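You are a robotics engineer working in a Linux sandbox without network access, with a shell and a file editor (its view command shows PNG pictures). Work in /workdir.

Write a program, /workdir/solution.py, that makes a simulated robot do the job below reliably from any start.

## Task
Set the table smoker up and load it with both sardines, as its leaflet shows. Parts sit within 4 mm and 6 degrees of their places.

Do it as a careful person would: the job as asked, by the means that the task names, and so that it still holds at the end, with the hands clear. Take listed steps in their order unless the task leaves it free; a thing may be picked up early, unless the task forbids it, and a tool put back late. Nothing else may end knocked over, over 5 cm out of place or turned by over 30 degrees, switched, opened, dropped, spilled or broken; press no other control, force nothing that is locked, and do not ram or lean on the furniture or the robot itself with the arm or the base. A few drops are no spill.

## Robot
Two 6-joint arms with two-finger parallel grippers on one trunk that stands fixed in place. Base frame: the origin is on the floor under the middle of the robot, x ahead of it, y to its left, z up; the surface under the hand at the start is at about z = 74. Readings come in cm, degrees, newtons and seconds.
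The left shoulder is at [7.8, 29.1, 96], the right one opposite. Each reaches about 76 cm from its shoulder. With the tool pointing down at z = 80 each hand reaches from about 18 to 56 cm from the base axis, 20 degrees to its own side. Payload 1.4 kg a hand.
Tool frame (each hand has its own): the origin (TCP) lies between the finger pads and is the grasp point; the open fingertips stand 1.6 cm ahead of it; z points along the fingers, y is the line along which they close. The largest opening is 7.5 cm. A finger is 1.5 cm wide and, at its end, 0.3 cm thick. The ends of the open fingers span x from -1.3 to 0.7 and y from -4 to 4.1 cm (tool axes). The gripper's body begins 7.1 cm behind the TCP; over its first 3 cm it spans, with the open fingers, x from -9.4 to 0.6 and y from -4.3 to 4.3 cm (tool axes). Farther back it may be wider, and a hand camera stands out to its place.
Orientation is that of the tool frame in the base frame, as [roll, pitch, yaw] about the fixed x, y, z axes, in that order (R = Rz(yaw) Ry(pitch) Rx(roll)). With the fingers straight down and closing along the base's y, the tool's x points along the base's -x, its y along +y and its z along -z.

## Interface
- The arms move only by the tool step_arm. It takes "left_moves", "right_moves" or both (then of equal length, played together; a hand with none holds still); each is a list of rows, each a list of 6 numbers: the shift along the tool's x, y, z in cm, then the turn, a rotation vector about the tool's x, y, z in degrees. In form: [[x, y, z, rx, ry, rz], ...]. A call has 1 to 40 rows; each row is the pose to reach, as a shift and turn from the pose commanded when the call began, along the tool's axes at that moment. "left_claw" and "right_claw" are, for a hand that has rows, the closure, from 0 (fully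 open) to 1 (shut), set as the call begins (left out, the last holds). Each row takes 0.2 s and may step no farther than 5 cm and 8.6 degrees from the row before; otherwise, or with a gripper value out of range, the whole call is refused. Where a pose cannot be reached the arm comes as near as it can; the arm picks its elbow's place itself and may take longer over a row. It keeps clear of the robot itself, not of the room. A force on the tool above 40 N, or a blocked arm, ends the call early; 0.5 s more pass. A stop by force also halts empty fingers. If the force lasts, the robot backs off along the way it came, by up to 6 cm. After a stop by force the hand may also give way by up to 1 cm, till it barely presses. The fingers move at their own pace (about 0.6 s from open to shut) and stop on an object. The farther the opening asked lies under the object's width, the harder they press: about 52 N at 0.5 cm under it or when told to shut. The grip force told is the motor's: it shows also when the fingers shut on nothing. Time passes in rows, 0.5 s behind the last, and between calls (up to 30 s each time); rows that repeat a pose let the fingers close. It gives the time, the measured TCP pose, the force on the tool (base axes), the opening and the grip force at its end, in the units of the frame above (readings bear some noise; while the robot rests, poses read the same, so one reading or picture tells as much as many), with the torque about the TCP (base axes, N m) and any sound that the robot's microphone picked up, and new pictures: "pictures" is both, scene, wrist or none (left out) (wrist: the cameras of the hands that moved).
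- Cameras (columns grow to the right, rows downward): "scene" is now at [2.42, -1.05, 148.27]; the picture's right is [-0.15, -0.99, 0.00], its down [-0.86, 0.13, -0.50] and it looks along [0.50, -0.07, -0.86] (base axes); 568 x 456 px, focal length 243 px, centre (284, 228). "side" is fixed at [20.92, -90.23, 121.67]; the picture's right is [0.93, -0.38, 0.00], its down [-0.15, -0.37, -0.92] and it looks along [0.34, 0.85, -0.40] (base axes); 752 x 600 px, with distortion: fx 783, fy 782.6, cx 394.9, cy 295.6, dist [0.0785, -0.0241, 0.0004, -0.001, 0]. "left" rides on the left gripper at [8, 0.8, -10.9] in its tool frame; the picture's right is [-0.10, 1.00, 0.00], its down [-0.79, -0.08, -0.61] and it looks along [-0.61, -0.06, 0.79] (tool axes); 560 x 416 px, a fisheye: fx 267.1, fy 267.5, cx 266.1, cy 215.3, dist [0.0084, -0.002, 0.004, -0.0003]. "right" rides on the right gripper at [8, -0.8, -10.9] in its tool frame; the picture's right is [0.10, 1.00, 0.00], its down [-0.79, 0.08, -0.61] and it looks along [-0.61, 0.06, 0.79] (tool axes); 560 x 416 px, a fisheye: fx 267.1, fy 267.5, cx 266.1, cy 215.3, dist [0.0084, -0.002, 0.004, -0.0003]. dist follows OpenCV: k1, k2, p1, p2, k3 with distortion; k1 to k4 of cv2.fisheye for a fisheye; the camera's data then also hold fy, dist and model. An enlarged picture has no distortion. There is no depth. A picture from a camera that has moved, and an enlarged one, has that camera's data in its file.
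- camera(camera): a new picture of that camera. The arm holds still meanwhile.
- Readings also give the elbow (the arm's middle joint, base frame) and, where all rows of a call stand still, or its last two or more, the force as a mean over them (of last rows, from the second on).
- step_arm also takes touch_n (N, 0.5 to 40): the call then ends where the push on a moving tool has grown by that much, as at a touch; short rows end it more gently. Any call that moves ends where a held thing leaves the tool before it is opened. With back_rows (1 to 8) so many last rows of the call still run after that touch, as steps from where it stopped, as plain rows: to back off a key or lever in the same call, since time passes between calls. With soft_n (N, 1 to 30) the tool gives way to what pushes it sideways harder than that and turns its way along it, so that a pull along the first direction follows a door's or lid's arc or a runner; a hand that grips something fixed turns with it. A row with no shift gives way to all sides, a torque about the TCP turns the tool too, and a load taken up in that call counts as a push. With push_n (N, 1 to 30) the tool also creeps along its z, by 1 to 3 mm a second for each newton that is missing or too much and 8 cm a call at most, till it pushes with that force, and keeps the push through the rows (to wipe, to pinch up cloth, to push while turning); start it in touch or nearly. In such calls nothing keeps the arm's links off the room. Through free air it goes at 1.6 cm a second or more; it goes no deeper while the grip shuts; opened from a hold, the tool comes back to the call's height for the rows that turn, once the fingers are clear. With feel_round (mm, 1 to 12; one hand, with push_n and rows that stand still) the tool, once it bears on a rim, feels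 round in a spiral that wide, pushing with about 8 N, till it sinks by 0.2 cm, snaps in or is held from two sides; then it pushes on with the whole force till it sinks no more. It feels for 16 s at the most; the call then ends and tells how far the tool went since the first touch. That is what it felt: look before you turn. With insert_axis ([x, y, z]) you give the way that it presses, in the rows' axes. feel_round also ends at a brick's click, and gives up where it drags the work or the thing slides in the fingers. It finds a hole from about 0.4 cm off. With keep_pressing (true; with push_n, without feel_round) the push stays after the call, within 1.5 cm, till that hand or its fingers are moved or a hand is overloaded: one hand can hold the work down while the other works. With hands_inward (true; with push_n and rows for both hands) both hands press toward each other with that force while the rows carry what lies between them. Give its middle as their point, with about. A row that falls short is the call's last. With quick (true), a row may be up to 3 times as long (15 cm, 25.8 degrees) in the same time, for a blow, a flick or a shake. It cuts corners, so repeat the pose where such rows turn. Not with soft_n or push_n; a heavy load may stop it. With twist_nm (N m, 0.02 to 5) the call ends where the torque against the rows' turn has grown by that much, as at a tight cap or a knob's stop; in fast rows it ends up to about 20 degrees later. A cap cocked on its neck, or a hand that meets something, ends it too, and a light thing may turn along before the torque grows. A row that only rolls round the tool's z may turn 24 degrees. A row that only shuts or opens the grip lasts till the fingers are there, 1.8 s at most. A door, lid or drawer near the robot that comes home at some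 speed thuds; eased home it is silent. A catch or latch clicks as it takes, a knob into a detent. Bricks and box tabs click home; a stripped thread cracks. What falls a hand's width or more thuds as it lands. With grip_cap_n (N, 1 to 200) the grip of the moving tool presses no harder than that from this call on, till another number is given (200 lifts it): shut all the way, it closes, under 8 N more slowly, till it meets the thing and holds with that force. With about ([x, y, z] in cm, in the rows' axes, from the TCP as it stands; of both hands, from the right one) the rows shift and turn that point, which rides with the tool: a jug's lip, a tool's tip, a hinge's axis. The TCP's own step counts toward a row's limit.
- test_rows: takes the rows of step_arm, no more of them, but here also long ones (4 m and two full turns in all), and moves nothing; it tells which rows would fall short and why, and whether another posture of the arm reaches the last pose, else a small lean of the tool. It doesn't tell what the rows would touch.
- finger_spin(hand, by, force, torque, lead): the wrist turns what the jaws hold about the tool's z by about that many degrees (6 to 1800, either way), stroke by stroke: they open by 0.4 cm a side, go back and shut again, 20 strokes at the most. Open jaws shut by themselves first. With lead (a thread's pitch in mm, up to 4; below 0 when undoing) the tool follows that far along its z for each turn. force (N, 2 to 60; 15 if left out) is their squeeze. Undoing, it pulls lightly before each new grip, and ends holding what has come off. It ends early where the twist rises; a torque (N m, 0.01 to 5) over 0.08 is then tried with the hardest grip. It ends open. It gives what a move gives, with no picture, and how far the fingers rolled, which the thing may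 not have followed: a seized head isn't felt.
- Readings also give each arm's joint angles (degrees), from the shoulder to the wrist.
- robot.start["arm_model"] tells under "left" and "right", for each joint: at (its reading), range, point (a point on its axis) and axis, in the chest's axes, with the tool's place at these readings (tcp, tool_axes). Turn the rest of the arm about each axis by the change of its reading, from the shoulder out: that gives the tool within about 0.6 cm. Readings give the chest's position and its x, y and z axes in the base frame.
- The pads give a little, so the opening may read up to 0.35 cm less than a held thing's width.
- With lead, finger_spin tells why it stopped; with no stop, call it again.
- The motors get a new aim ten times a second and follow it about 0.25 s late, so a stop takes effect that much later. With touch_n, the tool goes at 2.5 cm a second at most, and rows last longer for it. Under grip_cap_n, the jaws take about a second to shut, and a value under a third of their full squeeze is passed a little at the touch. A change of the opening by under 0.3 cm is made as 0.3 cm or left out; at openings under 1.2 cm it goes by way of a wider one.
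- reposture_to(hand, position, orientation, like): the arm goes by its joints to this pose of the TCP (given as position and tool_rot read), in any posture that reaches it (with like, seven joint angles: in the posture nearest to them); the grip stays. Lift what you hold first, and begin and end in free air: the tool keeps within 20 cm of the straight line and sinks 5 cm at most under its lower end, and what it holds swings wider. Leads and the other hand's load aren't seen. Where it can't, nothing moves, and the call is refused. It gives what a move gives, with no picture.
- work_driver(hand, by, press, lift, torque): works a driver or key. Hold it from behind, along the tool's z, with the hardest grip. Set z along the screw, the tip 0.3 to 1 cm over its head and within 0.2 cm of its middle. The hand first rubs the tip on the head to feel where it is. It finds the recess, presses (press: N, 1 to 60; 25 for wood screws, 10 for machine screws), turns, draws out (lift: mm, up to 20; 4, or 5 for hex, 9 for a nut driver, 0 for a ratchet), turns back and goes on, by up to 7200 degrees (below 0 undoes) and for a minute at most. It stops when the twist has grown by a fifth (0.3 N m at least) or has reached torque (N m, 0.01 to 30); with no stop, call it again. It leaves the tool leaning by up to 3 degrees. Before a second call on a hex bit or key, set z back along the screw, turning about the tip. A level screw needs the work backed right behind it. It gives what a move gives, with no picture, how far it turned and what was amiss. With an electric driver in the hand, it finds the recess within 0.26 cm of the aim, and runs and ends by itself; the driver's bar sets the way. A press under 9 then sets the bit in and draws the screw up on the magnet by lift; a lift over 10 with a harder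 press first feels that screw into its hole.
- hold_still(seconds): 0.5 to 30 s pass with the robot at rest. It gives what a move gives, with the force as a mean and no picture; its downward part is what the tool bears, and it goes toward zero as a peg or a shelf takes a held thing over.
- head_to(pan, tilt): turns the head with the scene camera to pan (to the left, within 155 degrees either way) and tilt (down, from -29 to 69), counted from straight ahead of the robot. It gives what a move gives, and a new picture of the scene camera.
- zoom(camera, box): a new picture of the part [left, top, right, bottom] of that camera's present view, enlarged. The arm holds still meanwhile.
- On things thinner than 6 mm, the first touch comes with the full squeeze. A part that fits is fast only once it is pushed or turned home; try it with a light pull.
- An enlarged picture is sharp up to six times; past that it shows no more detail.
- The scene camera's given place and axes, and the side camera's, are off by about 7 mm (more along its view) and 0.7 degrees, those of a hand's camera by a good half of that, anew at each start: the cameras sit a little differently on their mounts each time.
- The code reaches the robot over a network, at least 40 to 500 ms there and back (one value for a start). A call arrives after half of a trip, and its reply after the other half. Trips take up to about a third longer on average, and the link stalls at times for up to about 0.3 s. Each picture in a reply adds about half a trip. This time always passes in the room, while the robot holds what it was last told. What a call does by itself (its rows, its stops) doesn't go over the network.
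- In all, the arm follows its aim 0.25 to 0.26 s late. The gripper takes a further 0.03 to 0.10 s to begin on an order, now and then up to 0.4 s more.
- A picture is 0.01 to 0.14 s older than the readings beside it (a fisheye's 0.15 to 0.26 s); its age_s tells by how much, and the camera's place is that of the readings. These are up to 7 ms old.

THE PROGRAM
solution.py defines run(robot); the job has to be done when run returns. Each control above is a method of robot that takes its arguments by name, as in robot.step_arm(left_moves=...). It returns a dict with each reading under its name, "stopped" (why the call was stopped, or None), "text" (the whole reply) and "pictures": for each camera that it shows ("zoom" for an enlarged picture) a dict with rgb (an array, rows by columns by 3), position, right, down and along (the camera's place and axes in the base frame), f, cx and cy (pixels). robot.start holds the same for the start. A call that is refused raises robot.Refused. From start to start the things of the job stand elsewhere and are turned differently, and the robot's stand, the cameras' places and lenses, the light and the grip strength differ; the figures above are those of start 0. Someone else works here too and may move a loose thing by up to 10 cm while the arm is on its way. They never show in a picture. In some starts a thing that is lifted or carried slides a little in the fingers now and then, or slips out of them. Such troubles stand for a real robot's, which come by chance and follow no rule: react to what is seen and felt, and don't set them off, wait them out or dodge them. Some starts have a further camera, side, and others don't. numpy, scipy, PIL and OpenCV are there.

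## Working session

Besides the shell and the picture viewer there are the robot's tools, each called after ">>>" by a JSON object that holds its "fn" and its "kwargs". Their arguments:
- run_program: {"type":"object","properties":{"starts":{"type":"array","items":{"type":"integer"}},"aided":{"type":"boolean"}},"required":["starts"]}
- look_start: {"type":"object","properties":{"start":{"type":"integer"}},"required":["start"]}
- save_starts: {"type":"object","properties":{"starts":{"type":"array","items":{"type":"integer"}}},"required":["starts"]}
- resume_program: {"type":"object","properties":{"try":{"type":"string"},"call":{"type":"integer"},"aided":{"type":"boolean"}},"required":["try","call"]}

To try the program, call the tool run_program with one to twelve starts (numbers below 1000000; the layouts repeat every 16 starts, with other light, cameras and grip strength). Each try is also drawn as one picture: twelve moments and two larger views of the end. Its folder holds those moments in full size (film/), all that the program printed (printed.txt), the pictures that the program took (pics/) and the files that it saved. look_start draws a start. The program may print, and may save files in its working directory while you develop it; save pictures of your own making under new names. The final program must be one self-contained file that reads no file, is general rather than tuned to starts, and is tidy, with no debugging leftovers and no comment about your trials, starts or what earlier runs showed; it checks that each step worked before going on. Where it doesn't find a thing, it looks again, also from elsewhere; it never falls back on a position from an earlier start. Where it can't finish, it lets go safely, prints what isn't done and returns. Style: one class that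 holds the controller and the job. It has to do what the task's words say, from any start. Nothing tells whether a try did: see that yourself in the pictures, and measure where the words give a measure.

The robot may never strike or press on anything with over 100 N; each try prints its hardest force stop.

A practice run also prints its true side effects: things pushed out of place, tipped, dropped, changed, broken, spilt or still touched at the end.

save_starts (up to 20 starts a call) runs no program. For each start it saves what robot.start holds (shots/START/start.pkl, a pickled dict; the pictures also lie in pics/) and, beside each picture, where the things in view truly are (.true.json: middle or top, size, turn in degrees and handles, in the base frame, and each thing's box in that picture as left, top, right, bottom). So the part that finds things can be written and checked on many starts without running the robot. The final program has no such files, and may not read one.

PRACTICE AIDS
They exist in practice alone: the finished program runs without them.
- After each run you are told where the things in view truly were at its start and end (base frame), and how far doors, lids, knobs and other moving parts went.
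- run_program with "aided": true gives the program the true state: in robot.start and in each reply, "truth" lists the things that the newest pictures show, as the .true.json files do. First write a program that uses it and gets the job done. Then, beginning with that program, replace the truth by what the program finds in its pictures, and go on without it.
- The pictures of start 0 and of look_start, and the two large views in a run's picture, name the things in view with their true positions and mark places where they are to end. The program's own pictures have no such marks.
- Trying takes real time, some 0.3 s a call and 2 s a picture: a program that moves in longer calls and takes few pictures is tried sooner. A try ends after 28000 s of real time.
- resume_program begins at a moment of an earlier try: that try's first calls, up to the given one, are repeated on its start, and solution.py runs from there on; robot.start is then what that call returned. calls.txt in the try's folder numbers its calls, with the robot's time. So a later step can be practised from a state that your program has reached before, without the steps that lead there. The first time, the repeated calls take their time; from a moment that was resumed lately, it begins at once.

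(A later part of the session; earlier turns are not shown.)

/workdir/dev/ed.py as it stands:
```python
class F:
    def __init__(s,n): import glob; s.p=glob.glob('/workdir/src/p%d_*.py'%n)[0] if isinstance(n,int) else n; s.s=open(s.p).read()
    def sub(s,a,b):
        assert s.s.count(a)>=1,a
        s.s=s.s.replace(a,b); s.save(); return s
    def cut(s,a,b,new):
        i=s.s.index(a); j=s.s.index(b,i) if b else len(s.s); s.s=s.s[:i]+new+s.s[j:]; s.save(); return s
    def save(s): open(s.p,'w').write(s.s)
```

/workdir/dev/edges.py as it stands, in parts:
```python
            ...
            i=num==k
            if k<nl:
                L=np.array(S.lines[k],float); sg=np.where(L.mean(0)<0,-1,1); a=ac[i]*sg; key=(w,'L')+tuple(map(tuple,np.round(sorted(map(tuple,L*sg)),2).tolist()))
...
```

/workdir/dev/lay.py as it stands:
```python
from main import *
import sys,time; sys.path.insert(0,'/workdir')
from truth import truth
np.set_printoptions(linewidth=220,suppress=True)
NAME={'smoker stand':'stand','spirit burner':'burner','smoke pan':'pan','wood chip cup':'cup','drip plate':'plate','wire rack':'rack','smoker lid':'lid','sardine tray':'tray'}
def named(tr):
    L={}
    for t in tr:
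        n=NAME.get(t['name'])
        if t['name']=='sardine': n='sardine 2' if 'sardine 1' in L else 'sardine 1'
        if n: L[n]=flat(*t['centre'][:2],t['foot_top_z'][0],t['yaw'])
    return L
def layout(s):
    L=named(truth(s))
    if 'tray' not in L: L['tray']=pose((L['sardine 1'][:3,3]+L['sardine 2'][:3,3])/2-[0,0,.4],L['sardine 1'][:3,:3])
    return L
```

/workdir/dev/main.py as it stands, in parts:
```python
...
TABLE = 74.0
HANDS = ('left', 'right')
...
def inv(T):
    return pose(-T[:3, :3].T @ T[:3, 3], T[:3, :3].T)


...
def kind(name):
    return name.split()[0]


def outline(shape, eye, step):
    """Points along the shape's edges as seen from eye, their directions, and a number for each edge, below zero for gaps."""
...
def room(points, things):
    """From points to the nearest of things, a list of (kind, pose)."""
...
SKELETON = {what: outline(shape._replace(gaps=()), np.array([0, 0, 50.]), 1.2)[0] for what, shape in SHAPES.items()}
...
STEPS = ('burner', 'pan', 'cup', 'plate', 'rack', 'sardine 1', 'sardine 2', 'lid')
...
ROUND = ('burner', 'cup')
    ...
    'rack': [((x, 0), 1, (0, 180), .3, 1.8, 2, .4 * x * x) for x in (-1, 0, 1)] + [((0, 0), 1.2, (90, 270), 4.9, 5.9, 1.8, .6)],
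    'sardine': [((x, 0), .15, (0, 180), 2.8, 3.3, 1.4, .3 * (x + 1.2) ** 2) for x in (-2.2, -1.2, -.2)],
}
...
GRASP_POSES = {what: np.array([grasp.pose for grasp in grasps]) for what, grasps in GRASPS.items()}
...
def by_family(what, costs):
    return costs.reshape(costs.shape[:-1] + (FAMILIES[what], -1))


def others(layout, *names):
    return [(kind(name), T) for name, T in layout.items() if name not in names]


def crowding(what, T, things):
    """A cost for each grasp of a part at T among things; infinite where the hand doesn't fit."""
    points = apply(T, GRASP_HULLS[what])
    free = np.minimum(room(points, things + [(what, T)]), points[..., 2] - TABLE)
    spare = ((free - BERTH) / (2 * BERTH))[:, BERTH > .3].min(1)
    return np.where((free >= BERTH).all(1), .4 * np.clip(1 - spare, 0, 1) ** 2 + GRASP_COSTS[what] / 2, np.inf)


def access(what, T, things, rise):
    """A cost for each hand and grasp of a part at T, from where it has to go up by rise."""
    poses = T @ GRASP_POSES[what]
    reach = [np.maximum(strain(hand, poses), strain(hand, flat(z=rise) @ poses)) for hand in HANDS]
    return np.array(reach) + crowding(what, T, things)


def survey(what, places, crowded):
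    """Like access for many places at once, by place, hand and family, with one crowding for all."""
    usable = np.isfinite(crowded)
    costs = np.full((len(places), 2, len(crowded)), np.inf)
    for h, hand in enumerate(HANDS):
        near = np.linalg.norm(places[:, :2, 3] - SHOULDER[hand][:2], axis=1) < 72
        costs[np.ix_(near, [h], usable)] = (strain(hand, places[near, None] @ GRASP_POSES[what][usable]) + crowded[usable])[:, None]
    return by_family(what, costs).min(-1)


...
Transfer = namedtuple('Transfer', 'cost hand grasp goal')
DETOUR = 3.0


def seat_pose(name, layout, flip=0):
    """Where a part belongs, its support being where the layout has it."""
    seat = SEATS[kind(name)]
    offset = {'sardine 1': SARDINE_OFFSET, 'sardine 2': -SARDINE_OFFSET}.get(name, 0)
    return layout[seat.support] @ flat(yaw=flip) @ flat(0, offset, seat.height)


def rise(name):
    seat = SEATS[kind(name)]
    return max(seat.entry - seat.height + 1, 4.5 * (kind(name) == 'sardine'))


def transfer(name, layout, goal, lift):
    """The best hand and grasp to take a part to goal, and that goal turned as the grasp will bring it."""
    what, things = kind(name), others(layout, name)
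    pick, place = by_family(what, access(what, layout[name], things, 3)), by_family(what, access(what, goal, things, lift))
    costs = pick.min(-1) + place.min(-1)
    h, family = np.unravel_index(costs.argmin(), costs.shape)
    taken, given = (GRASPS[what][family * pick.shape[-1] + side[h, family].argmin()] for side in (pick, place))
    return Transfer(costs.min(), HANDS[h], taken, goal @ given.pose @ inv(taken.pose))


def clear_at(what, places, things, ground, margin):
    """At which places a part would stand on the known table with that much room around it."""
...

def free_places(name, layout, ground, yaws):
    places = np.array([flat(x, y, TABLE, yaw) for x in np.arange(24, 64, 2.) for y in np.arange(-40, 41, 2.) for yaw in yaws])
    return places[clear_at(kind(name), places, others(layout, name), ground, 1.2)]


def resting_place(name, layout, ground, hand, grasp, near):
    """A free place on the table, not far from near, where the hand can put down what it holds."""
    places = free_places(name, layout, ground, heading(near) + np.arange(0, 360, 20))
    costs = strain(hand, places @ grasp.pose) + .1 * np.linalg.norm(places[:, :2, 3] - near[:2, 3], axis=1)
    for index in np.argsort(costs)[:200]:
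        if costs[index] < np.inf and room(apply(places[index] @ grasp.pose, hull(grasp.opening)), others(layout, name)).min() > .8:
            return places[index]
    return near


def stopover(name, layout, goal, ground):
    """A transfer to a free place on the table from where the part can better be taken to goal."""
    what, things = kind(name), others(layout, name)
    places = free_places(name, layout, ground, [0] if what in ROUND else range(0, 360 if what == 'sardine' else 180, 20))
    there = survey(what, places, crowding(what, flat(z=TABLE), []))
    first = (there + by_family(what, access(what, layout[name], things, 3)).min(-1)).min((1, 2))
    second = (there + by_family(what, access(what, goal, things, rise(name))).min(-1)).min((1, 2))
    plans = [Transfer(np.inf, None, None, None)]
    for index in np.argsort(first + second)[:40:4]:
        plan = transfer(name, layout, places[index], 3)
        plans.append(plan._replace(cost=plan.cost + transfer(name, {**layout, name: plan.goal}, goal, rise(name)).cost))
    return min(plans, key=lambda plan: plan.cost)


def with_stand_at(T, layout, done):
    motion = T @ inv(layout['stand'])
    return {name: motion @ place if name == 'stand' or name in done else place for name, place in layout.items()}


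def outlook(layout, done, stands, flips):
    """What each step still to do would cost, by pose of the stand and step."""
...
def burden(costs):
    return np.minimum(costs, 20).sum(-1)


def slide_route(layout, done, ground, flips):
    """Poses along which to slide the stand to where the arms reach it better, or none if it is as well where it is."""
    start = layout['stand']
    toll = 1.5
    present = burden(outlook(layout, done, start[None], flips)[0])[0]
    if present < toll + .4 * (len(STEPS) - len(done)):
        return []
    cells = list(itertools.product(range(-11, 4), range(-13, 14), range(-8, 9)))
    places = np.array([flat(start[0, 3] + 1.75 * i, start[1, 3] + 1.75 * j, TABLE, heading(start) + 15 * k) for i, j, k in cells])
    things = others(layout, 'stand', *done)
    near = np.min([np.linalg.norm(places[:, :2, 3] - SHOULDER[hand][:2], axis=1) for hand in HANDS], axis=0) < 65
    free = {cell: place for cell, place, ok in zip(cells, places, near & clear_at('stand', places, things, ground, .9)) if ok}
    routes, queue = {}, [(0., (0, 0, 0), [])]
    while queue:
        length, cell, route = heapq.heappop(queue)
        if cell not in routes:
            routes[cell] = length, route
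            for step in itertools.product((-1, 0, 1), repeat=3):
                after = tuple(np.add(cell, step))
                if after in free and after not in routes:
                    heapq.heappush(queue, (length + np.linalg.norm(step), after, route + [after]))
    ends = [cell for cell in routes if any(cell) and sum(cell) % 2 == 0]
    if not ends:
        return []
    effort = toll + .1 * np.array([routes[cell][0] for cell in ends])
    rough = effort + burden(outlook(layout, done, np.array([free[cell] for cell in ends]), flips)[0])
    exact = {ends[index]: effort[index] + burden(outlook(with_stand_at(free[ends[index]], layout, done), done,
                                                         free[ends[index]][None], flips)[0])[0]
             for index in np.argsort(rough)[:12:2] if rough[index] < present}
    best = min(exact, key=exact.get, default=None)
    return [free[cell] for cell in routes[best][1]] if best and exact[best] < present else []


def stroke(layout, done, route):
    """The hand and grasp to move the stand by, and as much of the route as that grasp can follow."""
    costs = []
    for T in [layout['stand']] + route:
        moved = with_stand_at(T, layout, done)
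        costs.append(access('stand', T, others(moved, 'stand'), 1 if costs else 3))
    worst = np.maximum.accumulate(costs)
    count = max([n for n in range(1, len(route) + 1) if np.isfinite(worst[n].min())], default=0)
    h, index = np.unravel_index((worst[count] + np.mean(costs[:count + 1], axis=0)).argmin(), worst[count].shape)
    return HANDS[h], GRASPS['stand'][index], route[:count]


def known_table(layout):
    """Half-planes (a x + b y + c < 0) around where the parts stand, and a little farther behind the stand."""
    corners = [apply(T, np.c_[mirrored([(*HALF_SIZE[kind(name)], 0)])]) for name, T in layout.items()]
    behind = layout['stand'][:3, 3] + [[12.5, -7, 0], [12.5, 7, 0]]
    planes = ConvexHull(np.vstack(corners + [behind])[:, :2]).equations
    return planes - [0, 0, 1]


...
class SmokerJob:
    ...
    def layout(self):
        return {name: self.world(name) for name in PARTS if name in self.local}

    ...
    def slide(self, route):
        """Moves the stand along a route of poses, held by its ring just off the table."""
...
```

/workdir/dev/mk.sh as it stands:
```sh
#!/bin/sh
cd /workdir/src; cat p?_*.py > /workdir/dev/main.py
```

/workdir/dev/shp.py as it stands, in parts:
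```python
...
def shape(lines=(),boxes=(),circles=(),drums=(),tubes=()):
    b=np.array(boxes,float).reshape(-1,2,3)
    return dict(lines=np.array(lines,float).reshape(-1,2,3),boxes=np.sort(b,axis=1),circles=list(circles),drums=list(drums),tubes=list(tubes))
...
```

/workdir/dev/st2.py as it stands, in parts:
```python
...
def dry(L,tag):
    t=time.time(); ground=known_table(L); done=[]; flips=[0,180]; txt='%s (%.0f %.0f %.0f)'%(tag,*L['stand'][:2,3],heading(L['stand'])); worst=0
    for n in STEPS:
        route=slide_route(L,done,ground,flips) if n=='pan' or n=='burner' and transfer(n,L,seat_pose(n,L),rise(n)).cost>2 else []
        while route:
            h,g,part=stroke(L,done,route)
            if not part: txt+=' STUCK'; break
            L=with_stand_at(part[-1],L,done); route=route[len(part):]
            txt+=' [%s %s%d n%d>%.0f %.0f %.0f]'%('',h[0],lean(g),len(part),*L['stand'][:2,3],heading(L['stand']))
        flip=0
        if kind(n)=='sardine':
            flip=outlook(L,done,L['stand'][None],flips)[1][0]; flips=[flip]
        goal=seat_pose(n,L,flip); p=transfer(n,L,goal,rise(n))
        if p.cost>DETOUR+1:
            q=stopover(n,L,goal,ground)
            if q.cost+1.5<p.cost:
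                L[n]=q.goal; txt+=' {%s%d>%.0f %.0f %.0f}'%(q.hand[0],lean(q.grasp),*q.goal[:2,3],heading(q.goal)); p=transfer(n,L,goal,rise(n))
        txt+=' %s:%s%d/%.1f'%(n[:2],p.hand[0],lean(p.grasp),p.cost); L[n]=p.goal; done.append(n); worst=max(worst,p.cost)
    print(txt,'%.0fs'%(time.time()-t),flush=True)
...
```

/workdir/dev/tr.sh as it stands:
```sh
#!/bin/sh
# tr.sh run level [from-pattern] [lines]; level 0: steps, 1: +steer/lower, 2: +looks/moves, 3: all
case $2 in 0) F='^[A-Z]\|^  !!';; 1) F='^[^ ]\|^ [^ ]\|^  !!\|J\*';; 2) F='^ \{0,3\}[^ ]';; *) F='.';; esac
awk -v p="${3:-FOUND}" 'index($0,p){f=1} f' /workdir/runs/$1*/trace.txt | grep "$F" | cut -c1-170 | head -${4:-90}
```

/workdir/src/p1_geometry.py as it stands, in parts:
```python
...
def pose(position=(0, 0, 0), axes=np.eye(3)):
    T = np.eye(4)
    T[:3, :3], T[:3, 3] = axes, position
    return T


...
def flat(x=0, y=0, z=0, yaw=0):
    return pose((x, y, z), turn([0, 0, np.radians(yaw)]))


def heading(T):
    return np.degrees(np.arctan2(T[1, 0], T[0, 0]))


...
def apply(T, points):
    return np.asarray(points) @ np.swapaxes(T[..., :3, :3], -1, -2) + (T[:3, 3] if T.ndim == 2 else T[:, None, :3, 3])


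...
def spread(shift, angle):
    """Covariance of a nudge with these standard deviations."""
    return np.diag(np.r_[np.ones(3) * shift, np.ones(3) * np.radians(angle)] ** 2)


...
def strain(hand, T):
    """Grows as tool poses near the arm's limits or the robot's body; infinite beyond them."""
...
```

View /workdir/v/a.png

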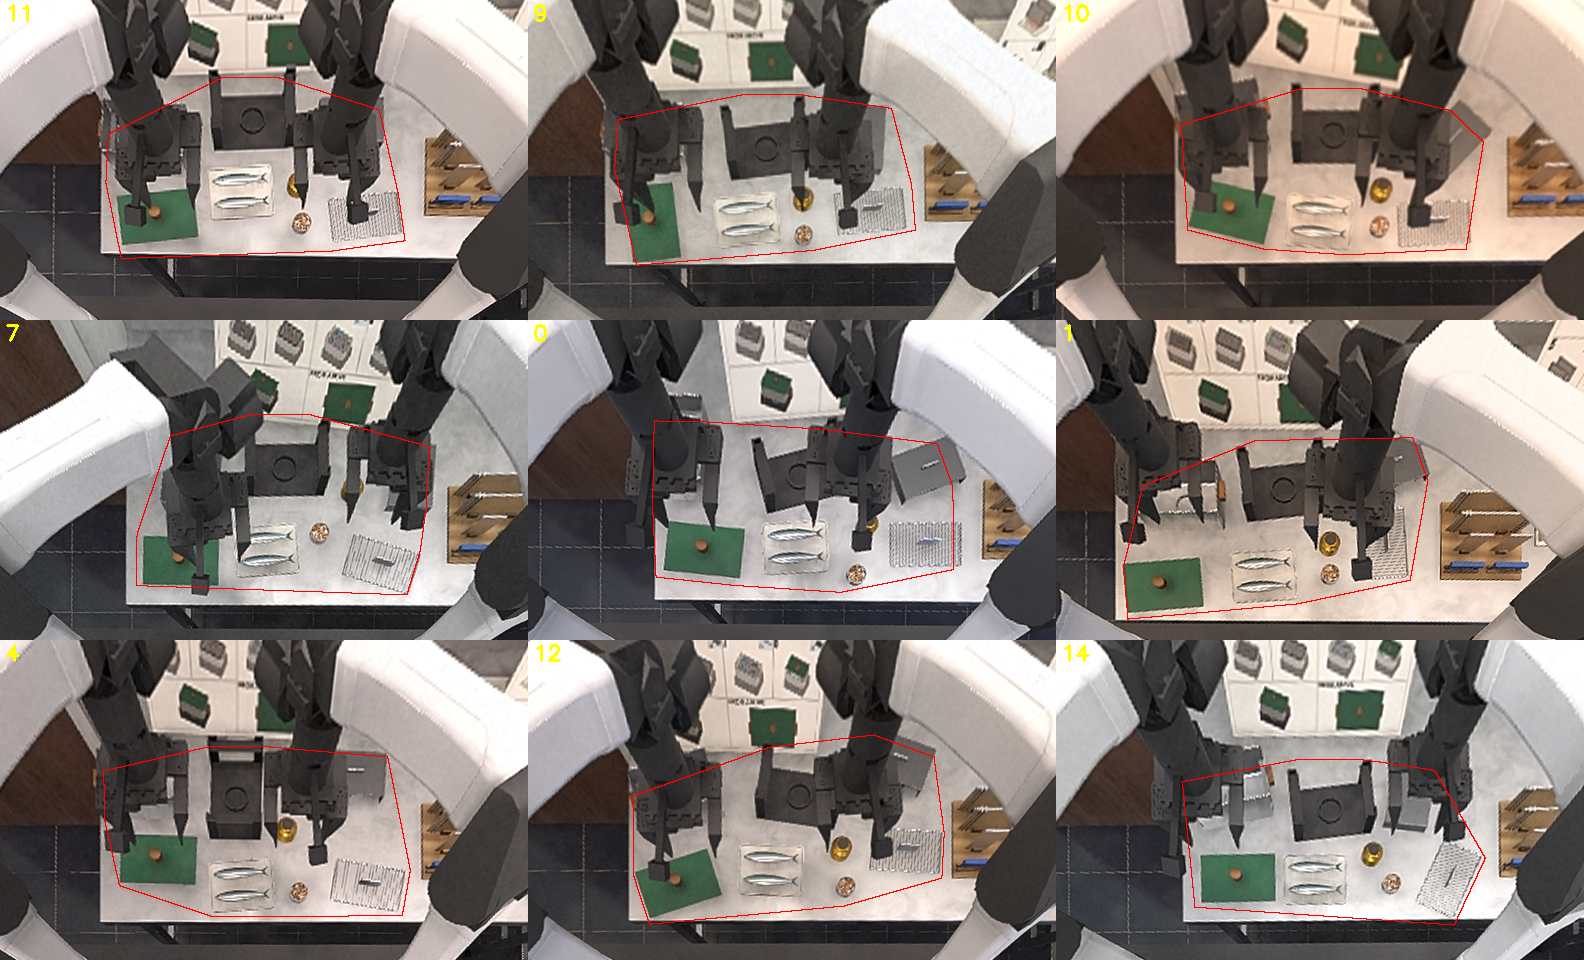

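```bash
cd /workdir; grep -h "grip.* 0.0 ->" runs/010_start[13]/trace.txt | tr '\n' ';'; echo; dev/tr.sh 010_start2 2 SLIDE 40; grep -n -B1 -A3 "grip_cap_n.: 4\|grip_cap_n=4" runs/010_start1/calls.txt | cut -c1-260 | head; tail -3 runs/010_start1/calls.txt | cut -c1-300
```

```text
  grip left 0.0 -> 4.83 27.5;  grip left 0.0 -> 6.17 58.9;  grip left 0.0 -> 0.27 58.8;  grip right 0.0 -> 4.39 15.8;  grip right 0.0 -> 3.91 59.4;  grip right 0.0 -> 0.34 59.3;  grip left 0.0 -> 2.65 5.1;  grip left 0.0 -> 2.69 3.3;  grip left 0.0 -> 2.67 58.5;  grip right 0.0 -> 4.83 28.2;  grip right 0.0 -> 4.83 27.9;  grip right 0.0 -> 4.85 28.3;  grip left 0.0 -> 0.29 56.9;  grip right 0.0 -> 4.4 12.8;  grip right 0.0 -> 0.31 57.0;  grip left 0.0 -> 0.32 57.0;  grip left 0.0 -> 2.64 5.0;  grip left 0.0 -> 2.62 7.5;  grip left 0.0 -> 2.67 57.3;
SLIDE 6 [54.2 3.6] 132 -> [43.7 -5.1] 87
PICK stand left lean 25 [0.0 0.0 0.9] side 162 t=138
  move r 33 dq [-54.1 -60.2 57.5 31.5 7.9 -35.2] qerr [0.1 -1.2 -0.1 0.4 -0.3 -0.2] err [-.17 -.00 .52] F [1 1 -4]
  move l 30 dq [-46.2 53.7 -47.3 -31.5 4.5 -26.5] qerr [0.1 -0.3 0.4 -0.1 0.2 -0.1] err [-.03 .16 .05] F [1 0 2]
  grip left 7.5 -> 7.51 0.1
   #38 l sta*81 [-.67 -1.05 -1.64][2.7 1.2 -1.8] 
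  move l 10 dq [-0.1 5.6 2.5 -5.5 -0.6 -2.4] qerr [-0.0 0.0 0.3 -0.4 -0.5 0.3] err [-.08 -.13 -.15] F [-2 3 2]
   #39 l sta*79 [-.05 -.02 -.15][0.3 0.2 0.0] 
   #40 l sta*68 [.07 .15 .01][-0.1 0.1 0.0] 
 steer left 1 [.22 .05] side 0.23 z[-.26 -.23]
 lower left 0.1 2 [.08 -.10] side 0.13 z[.08 .09] F [-1 1 3]
   #41 l sta*69 [.00 .02 .01][-0.1 -0.1 0.1] 
  grip left 0.0 -> 6.16 55.0
  !! stopped in row 12 (left hand): the held thing left the tool; the commanded pose is now the measured one {}
TROUBLE the left hand was stopped: stopped in row 12 (left hand): the held thing left the tool; the commanded pose is now the measured one
  grip left 7.5 -> 7.47 0.0
  move l 12 dq [0.0 -0.9 -10.8 11.7 -0.0 -0.0] qerr [0.0 0.1 0.3 -0.6 0.0 0.0] err [.08 -.02 -.23] F [-10 5 -3]
   #42 l bur 24 sta*10 [.17 .31 -.18][0.5 0.5 0.0] 
  move l 31 dq [45.7 -51.9 58.2 29.5 -3.3 26.5] qerr [-0.1 -0.9 -0.4 0.9 -0.0 -0.1] err [-.18 -.11 .55] F [3 -0 0]
   #43 s bur 13 sta*11 [.00 .00 .00][0.0 0.0 0.0] 
   #44 s pan*74 [-.00 .00 .01][0.0 0.0 0.0] 
   #45 s lid*94 [.00 -.01 -.01][-0.0 0.0 -0.0] 
   #46 s pla*86 [.00 .00 -.02][-0.0 0.0 0.0] 
   #47 s tra*100 [.00 -.00 -.00][0.0 0.0 0.0] 
   #48 s sar1*91 [-.00 -.00 -.01][-0.0 -0.1 0.0] 
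   #49 s sar2*89 [-.00 -.00 -.00][0.0 -0.0 0.0] 
   #50 s rac*87 [.02 -.00 .00][-0.0 0.0 0.0] 
   #51 s cup*78 [-.00 -.00 .00][0.0 0.0 -0.0] 
   #52 s sta*85 [.01 -.03 .02][0.0 0.1 0.1] 
   #53 s sta*84 [-.00 .01 -.00][0.0 0.0 0.0] 
FOUND sta[54 4]131 missing []
SLIDE 7 [54.1 3.6] 131 -> [43.6 -5.1] 86
PICK stand left lean 25 [0.0 0.0 0.9] side 161 t=194
  move l 30 dq [-46.0 55.8 -51.8 -26.7 3.7 -27.9] qerr [-0.0 0.0 0.1 0.1 0.1 -0.1] err [-.06 .06 -.07] F [2 0 2]
  grip left 7.5 -> 7.47 0.0
   #54 l sta*76 [.00 -.18 -.13][0.7 -0.5 -0.5] 
  move l 9 dq [0.4 4.2 4.7 -8.4 -1.0 0.4] qerr [-0.1 -0.2 -0.0 -0.1 0.2 -0.3] err [.05 -.10 .15] F [0 -1 2]
   #55 l sta*80 [.21 -.04 -.02][-0.5 0.4 0.1] 
   #56 l sta*77 [.08 .02 -.01][0.1 0.2 0.0] 
 steer left 1 [.09 .05] side 0.12 z[-.05 -.02]
465 821.9 s zoom
466 829.6 s step_arm
467 830.5 s reposture_to
```

```bash
cd /workdir; dev/tr.sh 010_start8 3 "SET plate" 200 | grep -v "^     drive" | awk '/SEATED/{print; exit} {print}' | tail -32
```

```text
      -> [.04 .03] side 0.07 z[-.39 .36]
      -> [.05 .08] side 0.11 z[-.16 .58]
      -> [.03 .03] side 0.06 z[-.27 .45]
 lower plate 4.3 7 [.03 .03] side 0.06 z[-.27 .45] F [-1 0 2]
   #80 r pla*94 pan*52 [.00 .08 -.07][-0.8 -0.1 -0.0] 
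   #81 s pan*89 sta*78 pla*68 [-.01 .01 -.00][0.0 -0.1 0.1] err[-.15 -.01 .16]0.2
 steer plate 0 [.00 .15] side 0.17 z[-.31 .33]
      -> [.20 .14] side 0.27 z[-.78 .10]
      -> [.12 .03] side 0.16 z[-.63 .17]
      -> [.11 .00] side 0.14 z[-.15 .58]
      -> [.10 .03] side 0.13 z[-.21 .45]
      -> [.07 .02] side 0.09 z[-.16 .45]
      -> [.13 .11] side 0.18 z[-.82 -.06]
 lower plate 0.7 6 [.13 .11] side 0.18 z[-.40 .37] F [-0 -1 1]
      -> [.10 .10] side 0.16 z[-.46 .31]
   #82 r pla*92 pan*58 [-.00 .01 .00][-0.1 0.0 -0.0] 
   #83 s pan*92 sta*77 [.00 -.00 -.00][0.0 -0.0 0.0] err[-.18 -.07 .06]-0.4
      -> [-.04 -.09] side 0.12 z[-.42 .05]
   #84 r pla*96 panJ*59 [.00 .00 -.01][0.0 -0.0 -0.0] 
   #85 s pan*91 sta*80 [-.01 -.03 .01][0.0 -0.1 0.0] err[-.07 -.06 .03]-1.0
 steer plate 2 [-.07 -.13] side 0.15 z[-.43 .08]
      -> [-.12 -.08] side 0.15 z[-.09 .48]
      -> [-.15 -.05] side 0.18 z[.18 .75]
      -> [-.09 -.28] side 0.32 z[.33 .80]
 lower plate 0.0 3 [-.09 -.28] side 0.32 z[-.27 .20] F [2 1 8]
   #86 r plaJ*92 pan*46 [-.03 -.04 -.11][0.3 -0.3 -0.2] 
   #87 s pan*91 sta*80 [-.09 -.02 .03][0.0 -0.2 0.1] err[-.11 -.06 -.02]-0.0
  grip right 1.8 -> 1.79 0.0
  move r 12 dq [0.0 -2.0 -9.1 11.1 0.0 0.0] qerr [-0.1 0.4 -0.2 0.3 0.1 -0.0] err [-.03 -.06 -.24] F [-1 -0 -4]
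   #88 r pla*96 [-.06 .13 -.01][-0.1 -0.6 -0.5] 
   #89 s pan*92 sta*81 pla*81 [-.06 .01 .03][0.2 0.1 -0.0] err[-.05 .05 .11]0.2
SEATED? plate [.37 .11 1.12 .19] true [0.4 -0.2 0.0 0.0 0.0] err[-.05 .05 .11 .19]
```

```bash
cd /workdir/dev; export OMP_NUM_THREADS=1; cp -r ../src ../src_bak3; (python replay.py 010_start3 90 > /tmp/a.txt 2>&1 & python replay.py 010_start1 95 > /tmp/b.txt 2>&1; wait); grep -c J /tmp/a.txt /tmp/b.txt; grep -v '^#' /tmp/a.txt /tmp/b.txt
python - <<'E'
from ed import F
F(3).sub("outline(shape, inv(T @ M)[:3, 3], .3)","outline(shape, inv(T @ M)[:3, 3], .15 if shape.body else .3)")
F(5).sub("expected, least = effect @ self.covariance @ effect.T, min","expected, least = effect @ self.covariance @ effect.T + spread(.05, .3), min")
E
sh mk.sh;  (python replay.py 010_start3 90 > /tmp/a.txt 2>&1 & python replay.py 010_start1 95 > /tmp/b.txt 2>&1; wait); grep -c J /tmp/a.txt /tmp/b.txt; grep -v '^#' /tmp/a.txt /tmp/b.txt
```

```text
/tmp/a.txt:24
/tmp/b.txt:11
/tmp/a.txt:lid 5 mean [.05 .08 .10 -.05] rms [.05 .13 .20 .09] max [.07 .26 .42 .15]
/tmp/a.txt:plate 7 mean [-.01 .06 .11 .01] rms [.03 .07 .19 .29] max [.05 .14 .38 .54]
/tmp/a.txt:sardine 1 5 mean [-.03 .09 -.02 -.07] rms [.05 .13 .12 .51] max [.07 .22 .22 .87]
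/tmp/a.txt:sardine 2 7 mean [-.30 -.17 -.01 .94] rms [.31 .20 .11 1.01] max [.41 .33 .18 1.42]
/tmp/a.txt:rack 7 mean [.03 .15 .22 .11] rms [.05 .18 .26 .31] max [.07 .28 .40 .74]
/tmp/b.txt:lid 10 mean [.02 .01 -.03 .24] rms [.03 .12 .10 .35] max [.06 .22 .15 .81]
/tmp/b.txt:plate 3 mean [-.01 .15 .07 .20] rms [.03 .16 .07 .26] max [.05 .19 .08 .43]
/tmp/b.txt:sardine 1 5 mean [-.09 .07 .14 .00] rms [.09 .11 .20 .40] max [.12 .18 .25 .63]
/tmp/b.txt:sardine 2 5 mean [-.14 .05 -.01 .47] rms [.14 .06 .10 .59] max [.17 .10 .20 1.02]
/tmp/b.txt:rack 13 mean [-.04 .13 .26 .52] rms [.06 .15 .28 .71] max [.12 .28 .47 1.22]
/tmp/a.txt:7
/tmp/b.txt:7
/tmp/a.txt:lid 5 mean [.04 .02 -.01 -.01] rms [.05 .09 .12 .09] max [.08 .16 .20 .14]
/tmp/a.txt:plate 7 mean [-.05 .01 .07 -.06] rms [.05 .06 .13 .38] max [.08 .10 .24 .77]
/tmp/a.txt:sardine 1 5 mean [-.06 .02 .10 -.08] rms [.08 .04 .11 .41] max [.13 .07 .16 .48]
/tmp/a.txt:sardine 2 7 mean [-.08 .03 .06 -.16] rms [.11 .08 .10 .30] max [.14 .13 .17 .52]
/tmp/a.txt:rack 7 mean [.02 .17 .20 .09] rms [.04 .22 .26 .24] max [.06 .34 .42 .42]
/tmp/b.txt:lid 10 mean [.01 -.01 -.05 .12] rms [.02 .10 .09 .29] max [.04 .23 .17 .76]
/tmp/b.txt:plate 3 mean [-.00 .18 .09 .01] rms [.01 .18 .09 .06] max [.01 .19 .11 .08]
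/tmp/b.txt:sardine 1 5 mean [-.09 -.06 .26 -.87] rms [.10 .11 .32 1.10] max [.16 .20 .47 1.81]
/tmp/b.txt:sardine 2 5 mean [-.16 .09 -.02 .36] rms [.16 .09 .10 .54] max [.19 .16 .19 .86]
/tmp/b.txt:rack 13 mean [-.03 .12 .25 .57] rms [.05 .15 .26 .71] max [.10 .26 .41 1.12]
```

```bash
cd /workdir/dev; export OMP_NUM_THREADS=1; python - <<'E'
from ed import F
F('edges.py').sub("            if k<nl:","""            if k<0: continue
            if nl<=k<nl+2*len(S.rods):
                A_,B_,r_=S.rods[(k-nl)%len(S.rods)]; L=np.array([A_,B_],float); sg=np.where(L.mean(0)<0,-1,1); a=ac[i]*sg; key=(w,'R')+tuple(map(tuple,np.round(sorted(map(tuple,L*sg)),2).tolist()))
            elif k<nl:""")
E
(python edges.py rack,lid,tray 1 010 009 > /tmp/a.txt 2>&1 & python edges.py pan,sardine 2 010 > /tmp/b.txt 2>&1; wait); cat /tmp/a.txt /tmp/b.txt
```

```text
lid C (1.4, 2.1) n [264 311] hit [0.97 0.95] d [-0.  0. -0.]
lid C (1.4, 3.6) n [513 547] hit [0.88 0.81] d [-0.02  0.    0.02]
lid L (-9.4, 6.0, 0.8) (9.4, 6.0, 0.8) n [1396 1240] hit [0.88 0.74] d [-0.   -0.01  0.  ]
lid L (-9.4, 6.0, 1.05) (9.4, 6.0, 1.05) n [2557 2408] hit [0.92 0.98] d [-0.    0.01 -0.01]
lid L (9.4, -6.0, 0.8) (9.4, 6.0, 0.8) n [471 800] hit [0.99 1.  ] d [ 0.01 -0.   -0.04]
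lid L (9.4, -6.0, 1.05) (9.4, 6.0, 1.05) n [1416 1600] hit [0.99 0.91] d [ 0.01 -0.   -0.  ]
lid R (0.0, 0.0, 2.1) (0.0, 0.0, 3.6) n [100 192] hit [0.96 0.98] d [0.01 0.   0.  ]
rack L (-2.45, 0.15, 0.4) (2.45, 0.15, 0.4) n [446 477] hit [0.38 0.65] d [ 0.   -0.04 -0.01]
rack L (-2.45, 0.15, 2.97) (2.45, 0.15, 2.97) n [524 643] hit [0.75 0.88] d [ 0.   -0.03 -0.  ]
rack L (2.45, 0.15, 0.4) (2.45, 0.15, 2.97) n [731 600] hit [0.51 0.59] d [ 0.02 -0.01 -0.  ]
rack R (-8.25, 5.15, 0.15) (8.25, 5.15, 0.15) n [7913 5889] hit [0.59 0.78] d [-0.    0.01  0.01]
rack R (0.0, 2.8, 0.3) (0.0, 4.3, 0.3) n [778 560] hit [0.87 0.87] d [-0.  0. -0.]
rack R (1.59, 2.8, 0.3) (1.59, 4.3, 0.3) n [1550 1119] hit [0.87 0.86] d [-0.  0. -0.]
rack R (3.17, 2.8, 0.3) (3.17, 4.3, 0.3) n [1520 1152] hit [0.86 0.88] d [-0.  0. -0.]
rack R (4.76, 2.8, 0.3) (4.76, 4.3, 0.3) n [1377 1245] hit [0.86 0.89] d [ 0.   -0.   -0.01]
rack R (6.34, 2.8, 0.3) (6.34, 4.3, 0.3) n [1170 1312] hit [0.8  0.84] d [ 0.01  0.   -0.01]
rack R (7.93, 2.8, 0.3) (7.93, 4.3, 0.3) n [ 754 1422] hit [0.78 0.84] d [0.   0.   0.01]
rack R (8.55, -4.85, 0.15) (8.55, 4.85, 0.15) n [2173 4945] hit [0.78 0.94] d [-0.01 -0.    0.01]
tray L (-6.55, 6.0, 0.9) (6.55, 6.0, 0.9) n [   0 1709] hit [0. 1.] d [-0.    0.01 -0.03]
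tray L (-6.8, 6.25, 0.8) (6.8, 6.25, 0.8) n [   0 1789] hit [0.   0.99] d [ 0.   -0.    0.02]
tray L (7.75, -4.8, 0.9) (7.75, 4.8, 0.9) n [   0 1280] hit [0. 1.] d [ 0.03 -0.   -0.02]
tray L (8.0, -5.05, 0.8) (8.0, 5.05, 0.8) n [   0 1320] hit [0.   0.99] d [-0.02  0.    0.03]
pan C (2.45, 0.2) n [706 121] hit [0.89 0.89] d [-0.03  0.    0.03]
pan C (2.45, 0.75) n [1275  270] hit [0.74 0.85] d [ 0.02  0.   -0.03]
pan C (2.8, 0.2) n [668 158] hit [0.79 0.58] d [-0.01  0.    0.03]
pan C (2.8, 0.75) n [1456  333] hit [0.53 0.62] d [-0.05  0.   -0.03]
pan L (-8.6, 5.57, 0.33) (8.6, 5.57, 0.33) n [2287  422] hit [0.76 0.94] d [ 0.   -0.06  0.13]
pan L (-8.6, 5.6, 7.8) (8.6, 5.6, 7.8) n [4066 3512] hit [0.79 0.92] d [ 0.    0.01 -0.02]
pan L (-8.8, 5.8, 0.0) (8.8, 5.8, 0.0) n [ 694 2885] hit [0.97 0.95] d [-0.   -0.    0.03]
pan L (-8.8, 5.8, 7.8) (8.8, 5.8, 7.8) n [4276 3620] hit [0.63 0.86] d [-0.   -0.03 -0.03]
pan L (10.6, -2.0, 5.3) (10.6, 2.0, 5.3) n [157  90] hit [0.57 1.  ] d [ 0.01  0.   -0.08]
pan L (10.6, -2.0, 6.55) (10.6, 2.0, 6.55) n [ 216 1503] hit [0.69 0.89] d [-0.01 -0.    0.02]
pan L (7.95, -5.6, 3.75) (7.95, 5.6, 3.75) n [ 733 1398] hit [0.53 0.89] d [ 0.02  0.   -0.  ]
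pan L (7.95, -5.6, 4.05) (7.95, 5.6, 4.05) n [1574 1445] hit [0.72 0.87] d [ 0.   -0.   -0.09]
pan L (9.0, -5.17, 0.33) (9.0, 5.17, 0.33) n [666  77] hit [0.77 0.95] d [-0.04 -0.    0.09]
pan L (9.0, -5.2, 7.8) (9.0, 5.2, 7.8) n [1785 3171] hit [0.72 0.7 ] d [ 0.04 -0.    0.04]
pan L (9.0, -5.6, 4.05) (9.0, 5.6, 4.05) n [ 699 2204] hit [0.61 0.87] d [ 0.01  0.   -0.06]
pan L (9.15, 5.68, 0.0) (9.15, 5.68, 7.8) n [2222 2941] hit [0.68 0.89] d [ 0.01 -0.03  0.  ]
pan L (9.2, -5.4, 0.0) (9.2, 5.4, 0.0) n [132 116] hit [0.63 0.91] d [0.03 0.   0.15]
pan L (9.2, -5.4, 7.8) (9.2, 5.4, 7.8) n [1869 3646] hit [0.91 0.71] d [-0.01  0.   -0.02]
sardine L (5.2, 0.36, 0.8) (6.8, 1.3, 0.8) n [372 312] hit [0.75 0.75] d [-0.01  0.02  0.01]
sardine L (5.75, 0.0, 0.8) (6.8, 1.3, 0.8) n [347 286] hit [0.63 0.63] d [ 0.02 -0.02  0.  ]
sardine other n [2105 1977] hit [0.85 0.98] d [0. 0. 0.]
```

```bash
cd /workdir/dev; export OMP_NUM_THREADS=1; python - <<'E'
from ed import F
p=F(4)
p.sub("'sardine': [((x, 0), .15, (0, 180), 2.8, 3.3, 1.4,","'sardine': [((x, 0), .25, (0, 180), 2.8, 3.3, 1.3,")
p.cut("def access(","def survey(",'''def access(what, T, things, rise, shunned=()):
    """A cost for each hand and grasp of a part at T, from where it has to go up by rise. It is higher near the
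    shunned pairs of hand and tool pose."""
    poses = T @ GRASP_POSES[what]
    costs = np.array([np.maximum(strain(hand, poses), strain(hand, flat(z=rise) @ poses)) for hand in HANDS])
    for hand, failed in shunned:
        costs[HANDS.index(hand)] += .7 * np.exp(-((poses - failed) ** 2 * [4, 4, 4, .05]).sum((1, 2)))
    return costs + crowding(what, T, things)


''')
p.sub("def transfer(name, layout, goal, lift):","def transfer(name, layout, goal, lift, shunned=()):")
p.sub("pick, place = by_family(what, access(what, layout[name], things, 3)), by_family(what, access(what, goal, things, lift))",
      "pick, place = (by_family(what, access(what, T, things, up, shunned)) for T, up in ((layout[name], 3), (goal, lift)))")
p.sub("DETOUR = 3.0\n","Slide = namedtuple('Slide', 'cost route')\nTOLL, DETOUR, CRAMPED = 1.5, 3.0, 16.0\n")
p.cut("def free_places(","def resting_place",'''def free_places(name, layout, ground):
    yaws = [0] if kind(name) in ROUND else range(0, 360 if kind(name) == 'sardine' else 180, 20)
    places = np.array([flat(x, y, TABLE, yaw) for x in np.arange(24, 64, 2.) for y in np.arange(-40, 41, 2.) for yaw in yaws])
    return places[clear_at(kind(name), places, others(layout, name), ground, 1.2)]


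''')
p.sub("    places = free_places(name, layout, ground, heading(near) + np.arange(0, 360, 20))\n",
"""    places = free_places(name, layout, ground)
    places = np.vstack([places @ flat(yaw=yaw) for yaw in range(0, 360, 30 if kind(name) in ROUND else 180)])
""")
p.sub("free_places(name, layout, ground, [0] if what in ROUND else range(0, 360 if what == 'sardine' else 180, 20))","free_places(name, layout, ground)")
p.sub("def with_stand_at(",'''def aside(name, layout, ground):
    """A transfer to a free place on the table that leaves more room round the stand."""
    places = free_places(name, layout, ground)
    gaps = np.linalg.norm(apply(places, SKELETON[kind(name)])[..., :2] - layout['stand'][:2, 3], axis=-1).min(1)
    plans = [transfer(name, layout, place, 3) for place in places[np.argsort(-gaps)[:8]]]
    return next((plan for plan in plans if plan.cost < DETOUR), Transfer(np.inf, None, None, None))


def with_stand_at(''')
p.sub('''def slide_route(layout, done, ground, flips):
    """Poses along which to slide the stand to where the arms reach it better, or none if it is as well where it is."""
    start = layout['stand']
    toll = 1.5
    present = burden(outlook(layout, done, start[None], flips)[0])[0]
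    if present < toll + .4 * (len(STEPS) - len(done)):
        return []
''','''def best_slide(layout, done, ground, flips):
    """The least cost of the steps still to do, and the poses along which the stand is to be slid for that."""
    start = layout['stand']
    stay = Slide(burden(outlook(layout, done, start[None], flips)[0])[0], [])
    if stay.cost < TOLL + .4 * (len(STEPS) - len(done)):
        return stay
''')
p.cut("    if not ends:","def stroke(",'''    if not ends:
        return stay
    effort = TOLL + .1 * np.array([routes[cell][0] for cell in ends])
    rough = effort + burden(outlook(layout, done, np.array([free[cell] for cell in ends]), flips)[0])
    slides = [stay]
    for index in np.argsort(rough)[:12:2]:
        route = [free[cell] for cell in routes[ends[index]][1]]
        costs = outlook(with_stand_at(route[-1], layout, done), done, route[-1][None], flips)[0]
        slides.append(Slide(effort[index] + burden(costs)[0], route))
    return min(slides, key=lambda slide: slide.cost)


def clearing(layout, done, ground, flips, cost):
    """A loose part and its transfer aside, if a slide of the stand then beats this cost."""
    best = None
    for name in ('plate', 'rack', 'cup', 'pan', 'lid'):
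        plan = aside(name, layout, ground)
        if plan.cost < np.inf:
            total = DETOUR + plan.cost + best_slide({**layout, name: plan.goal}, done, ground, flips).cost
            if total < cost:
                best, cost = (name, plan), total
    return best


''')
p.sub("def stroke(layout, done, route):","def stroke(layout, done, route, shunned):").sub("1 if costs else 3))","1 if costs else 3, shunned))")
p.sub("def known_table(",'''def fallen(what, T, things):
    """Where a part lands if it falls straight down from T."""
    falls = np.arange(0, 30, .2)
    points = apply(T, SKELETON[what]) - falls[:, None, None] * [0, 0, 1]
    return flat(z=-falls[np.argmax(np.minimum(room(points, things), points[..., 2] - TABLE).min(1) < .1)]) @ T


def known_table(''')
F('st2.py').cut("        route=slide_route","        while route","""        route=[]
        if n=='pan' or n=='burner' and transfer(n,L,seat_pose(n,L),rise(n)).cost>2:
            c,route=best_slide(L,done,ground,flips); txt+=' <%.1f>'%c
            r=clearing(L,done,ground,flips,c) if c>CRAMPED else None
            if r:
                L[r[0]]=r[1].goal; c,route=best_slide(L,done,ground,flips); txt+=' ASIDE %s>%.0f %.0f %.0f <%.1f>'%(r[0],*r[1].goal[:2,3],heading(r[1].goal),c)
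""").sub("stroke(L,done,route)","stroke(L,done,route,())")
E
sh mk.sh; (python st2.py 0 1 7 8 12 > /tmp/a.txt 2>&1 &  python st2.py 9 10 11 14 > /tmp/b.txt 2>&1; wait); cat /tmp/a.txt /tmp/b.txt
```

```text
0 (54 -4 105) bu:r25/0.3 <6.9> [ r30 n4>53 3 120] pa:l25/0.3 cu:l25/0.6 pl:r40/1.7 ra:r40/1.6 sa:l30/0.9 sa:l25/0.4 li:l30/0.5 7s
1 (52 5 -83) bu:l20/0.1 <3.9> [ l20 n4>45 -0 -98] pa:l10/0.0 cu:l15/0.1 pl:r25/0.9 ra:r25/0.3 sa:r30/0.5 sa:r20/0.1 li:l25/0.3 7s
7 (58 -8 -89) bu:r30/0.4 <6.7> [ r25 n9>55 -24 16] pa:r50/2.2 cu:r-5/0.8 pl:r20/0.2 ra:r20/0.2 sa:r25/0.3 sa:r20/0.2 li:r30/0.4 8s
8 (51 4 -94) bu:l20/0.1 <4.4> [ l20 n2>47 4 -94] pa:l10/0.0 cu:r25/0.3 pl:r40/1.0 ra:r35/0.9 sa:l30/1.2 sa:l15/0.1 li:l20/0.2 6s
12 (55 -6 -99) bu:r25/0.3 <6.3> [ r25 n3>50 -11 -99] pa:l45/1.4 cu:r15/0.1 pl:r30/1.3 ra:r20/0.3 sa:r30/0.7 sa:r15/0.1 li:r40/1.0 7s
9 (58 1 97) bu:l35/0.7 <12.2> [ l40 n4>55 -6 37] {l20>58 16 -160} pa:r50/2.7 cu:r25/0.5 pl:r30/0.7 ra:r30/0.6 sa:r30/1.0 {l15>36 -12 -80} sa:r30/0.6 li:l45/1.4 12s
10 (60 -7 -91) bu:r35/0.7 <8.0> [ r35 n4>53 -12 -106] {l20>56 10 -100} pa:r40/1.6 cu:r20/0.1 pl:r30/0.7 ra:r30/0.5 sa:r30/1.5 sa:r25/0.3 li:r35/0.8 9s
11 (62 -0 -87) bu:r45/1.5 <51.9> ASIDE plate>56 -28 -0 <12.4> [ r45 n5>59 -9 -147] [ r30 n1>57 -11 -162] {l-5>60 12 -100} pa:r50/3.1 cu:r25/0.5 pl:r35/0.7 ra:r30/0.6 sa:r30/0.9 {l15>36 -8 -80} sa:r30/0.9 li:r40/1.1 46s
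14 (52 -6 -84) bu:r20/0.1 <5.0> [ r20 n1>50 -6 -99] pa:l35/0.8 cu:r20/0.1 pl:r30/0.6 ra:r30/0.6 sa:r30/1.7 sa:r25/0.3 li:r30/0.4 6s
```

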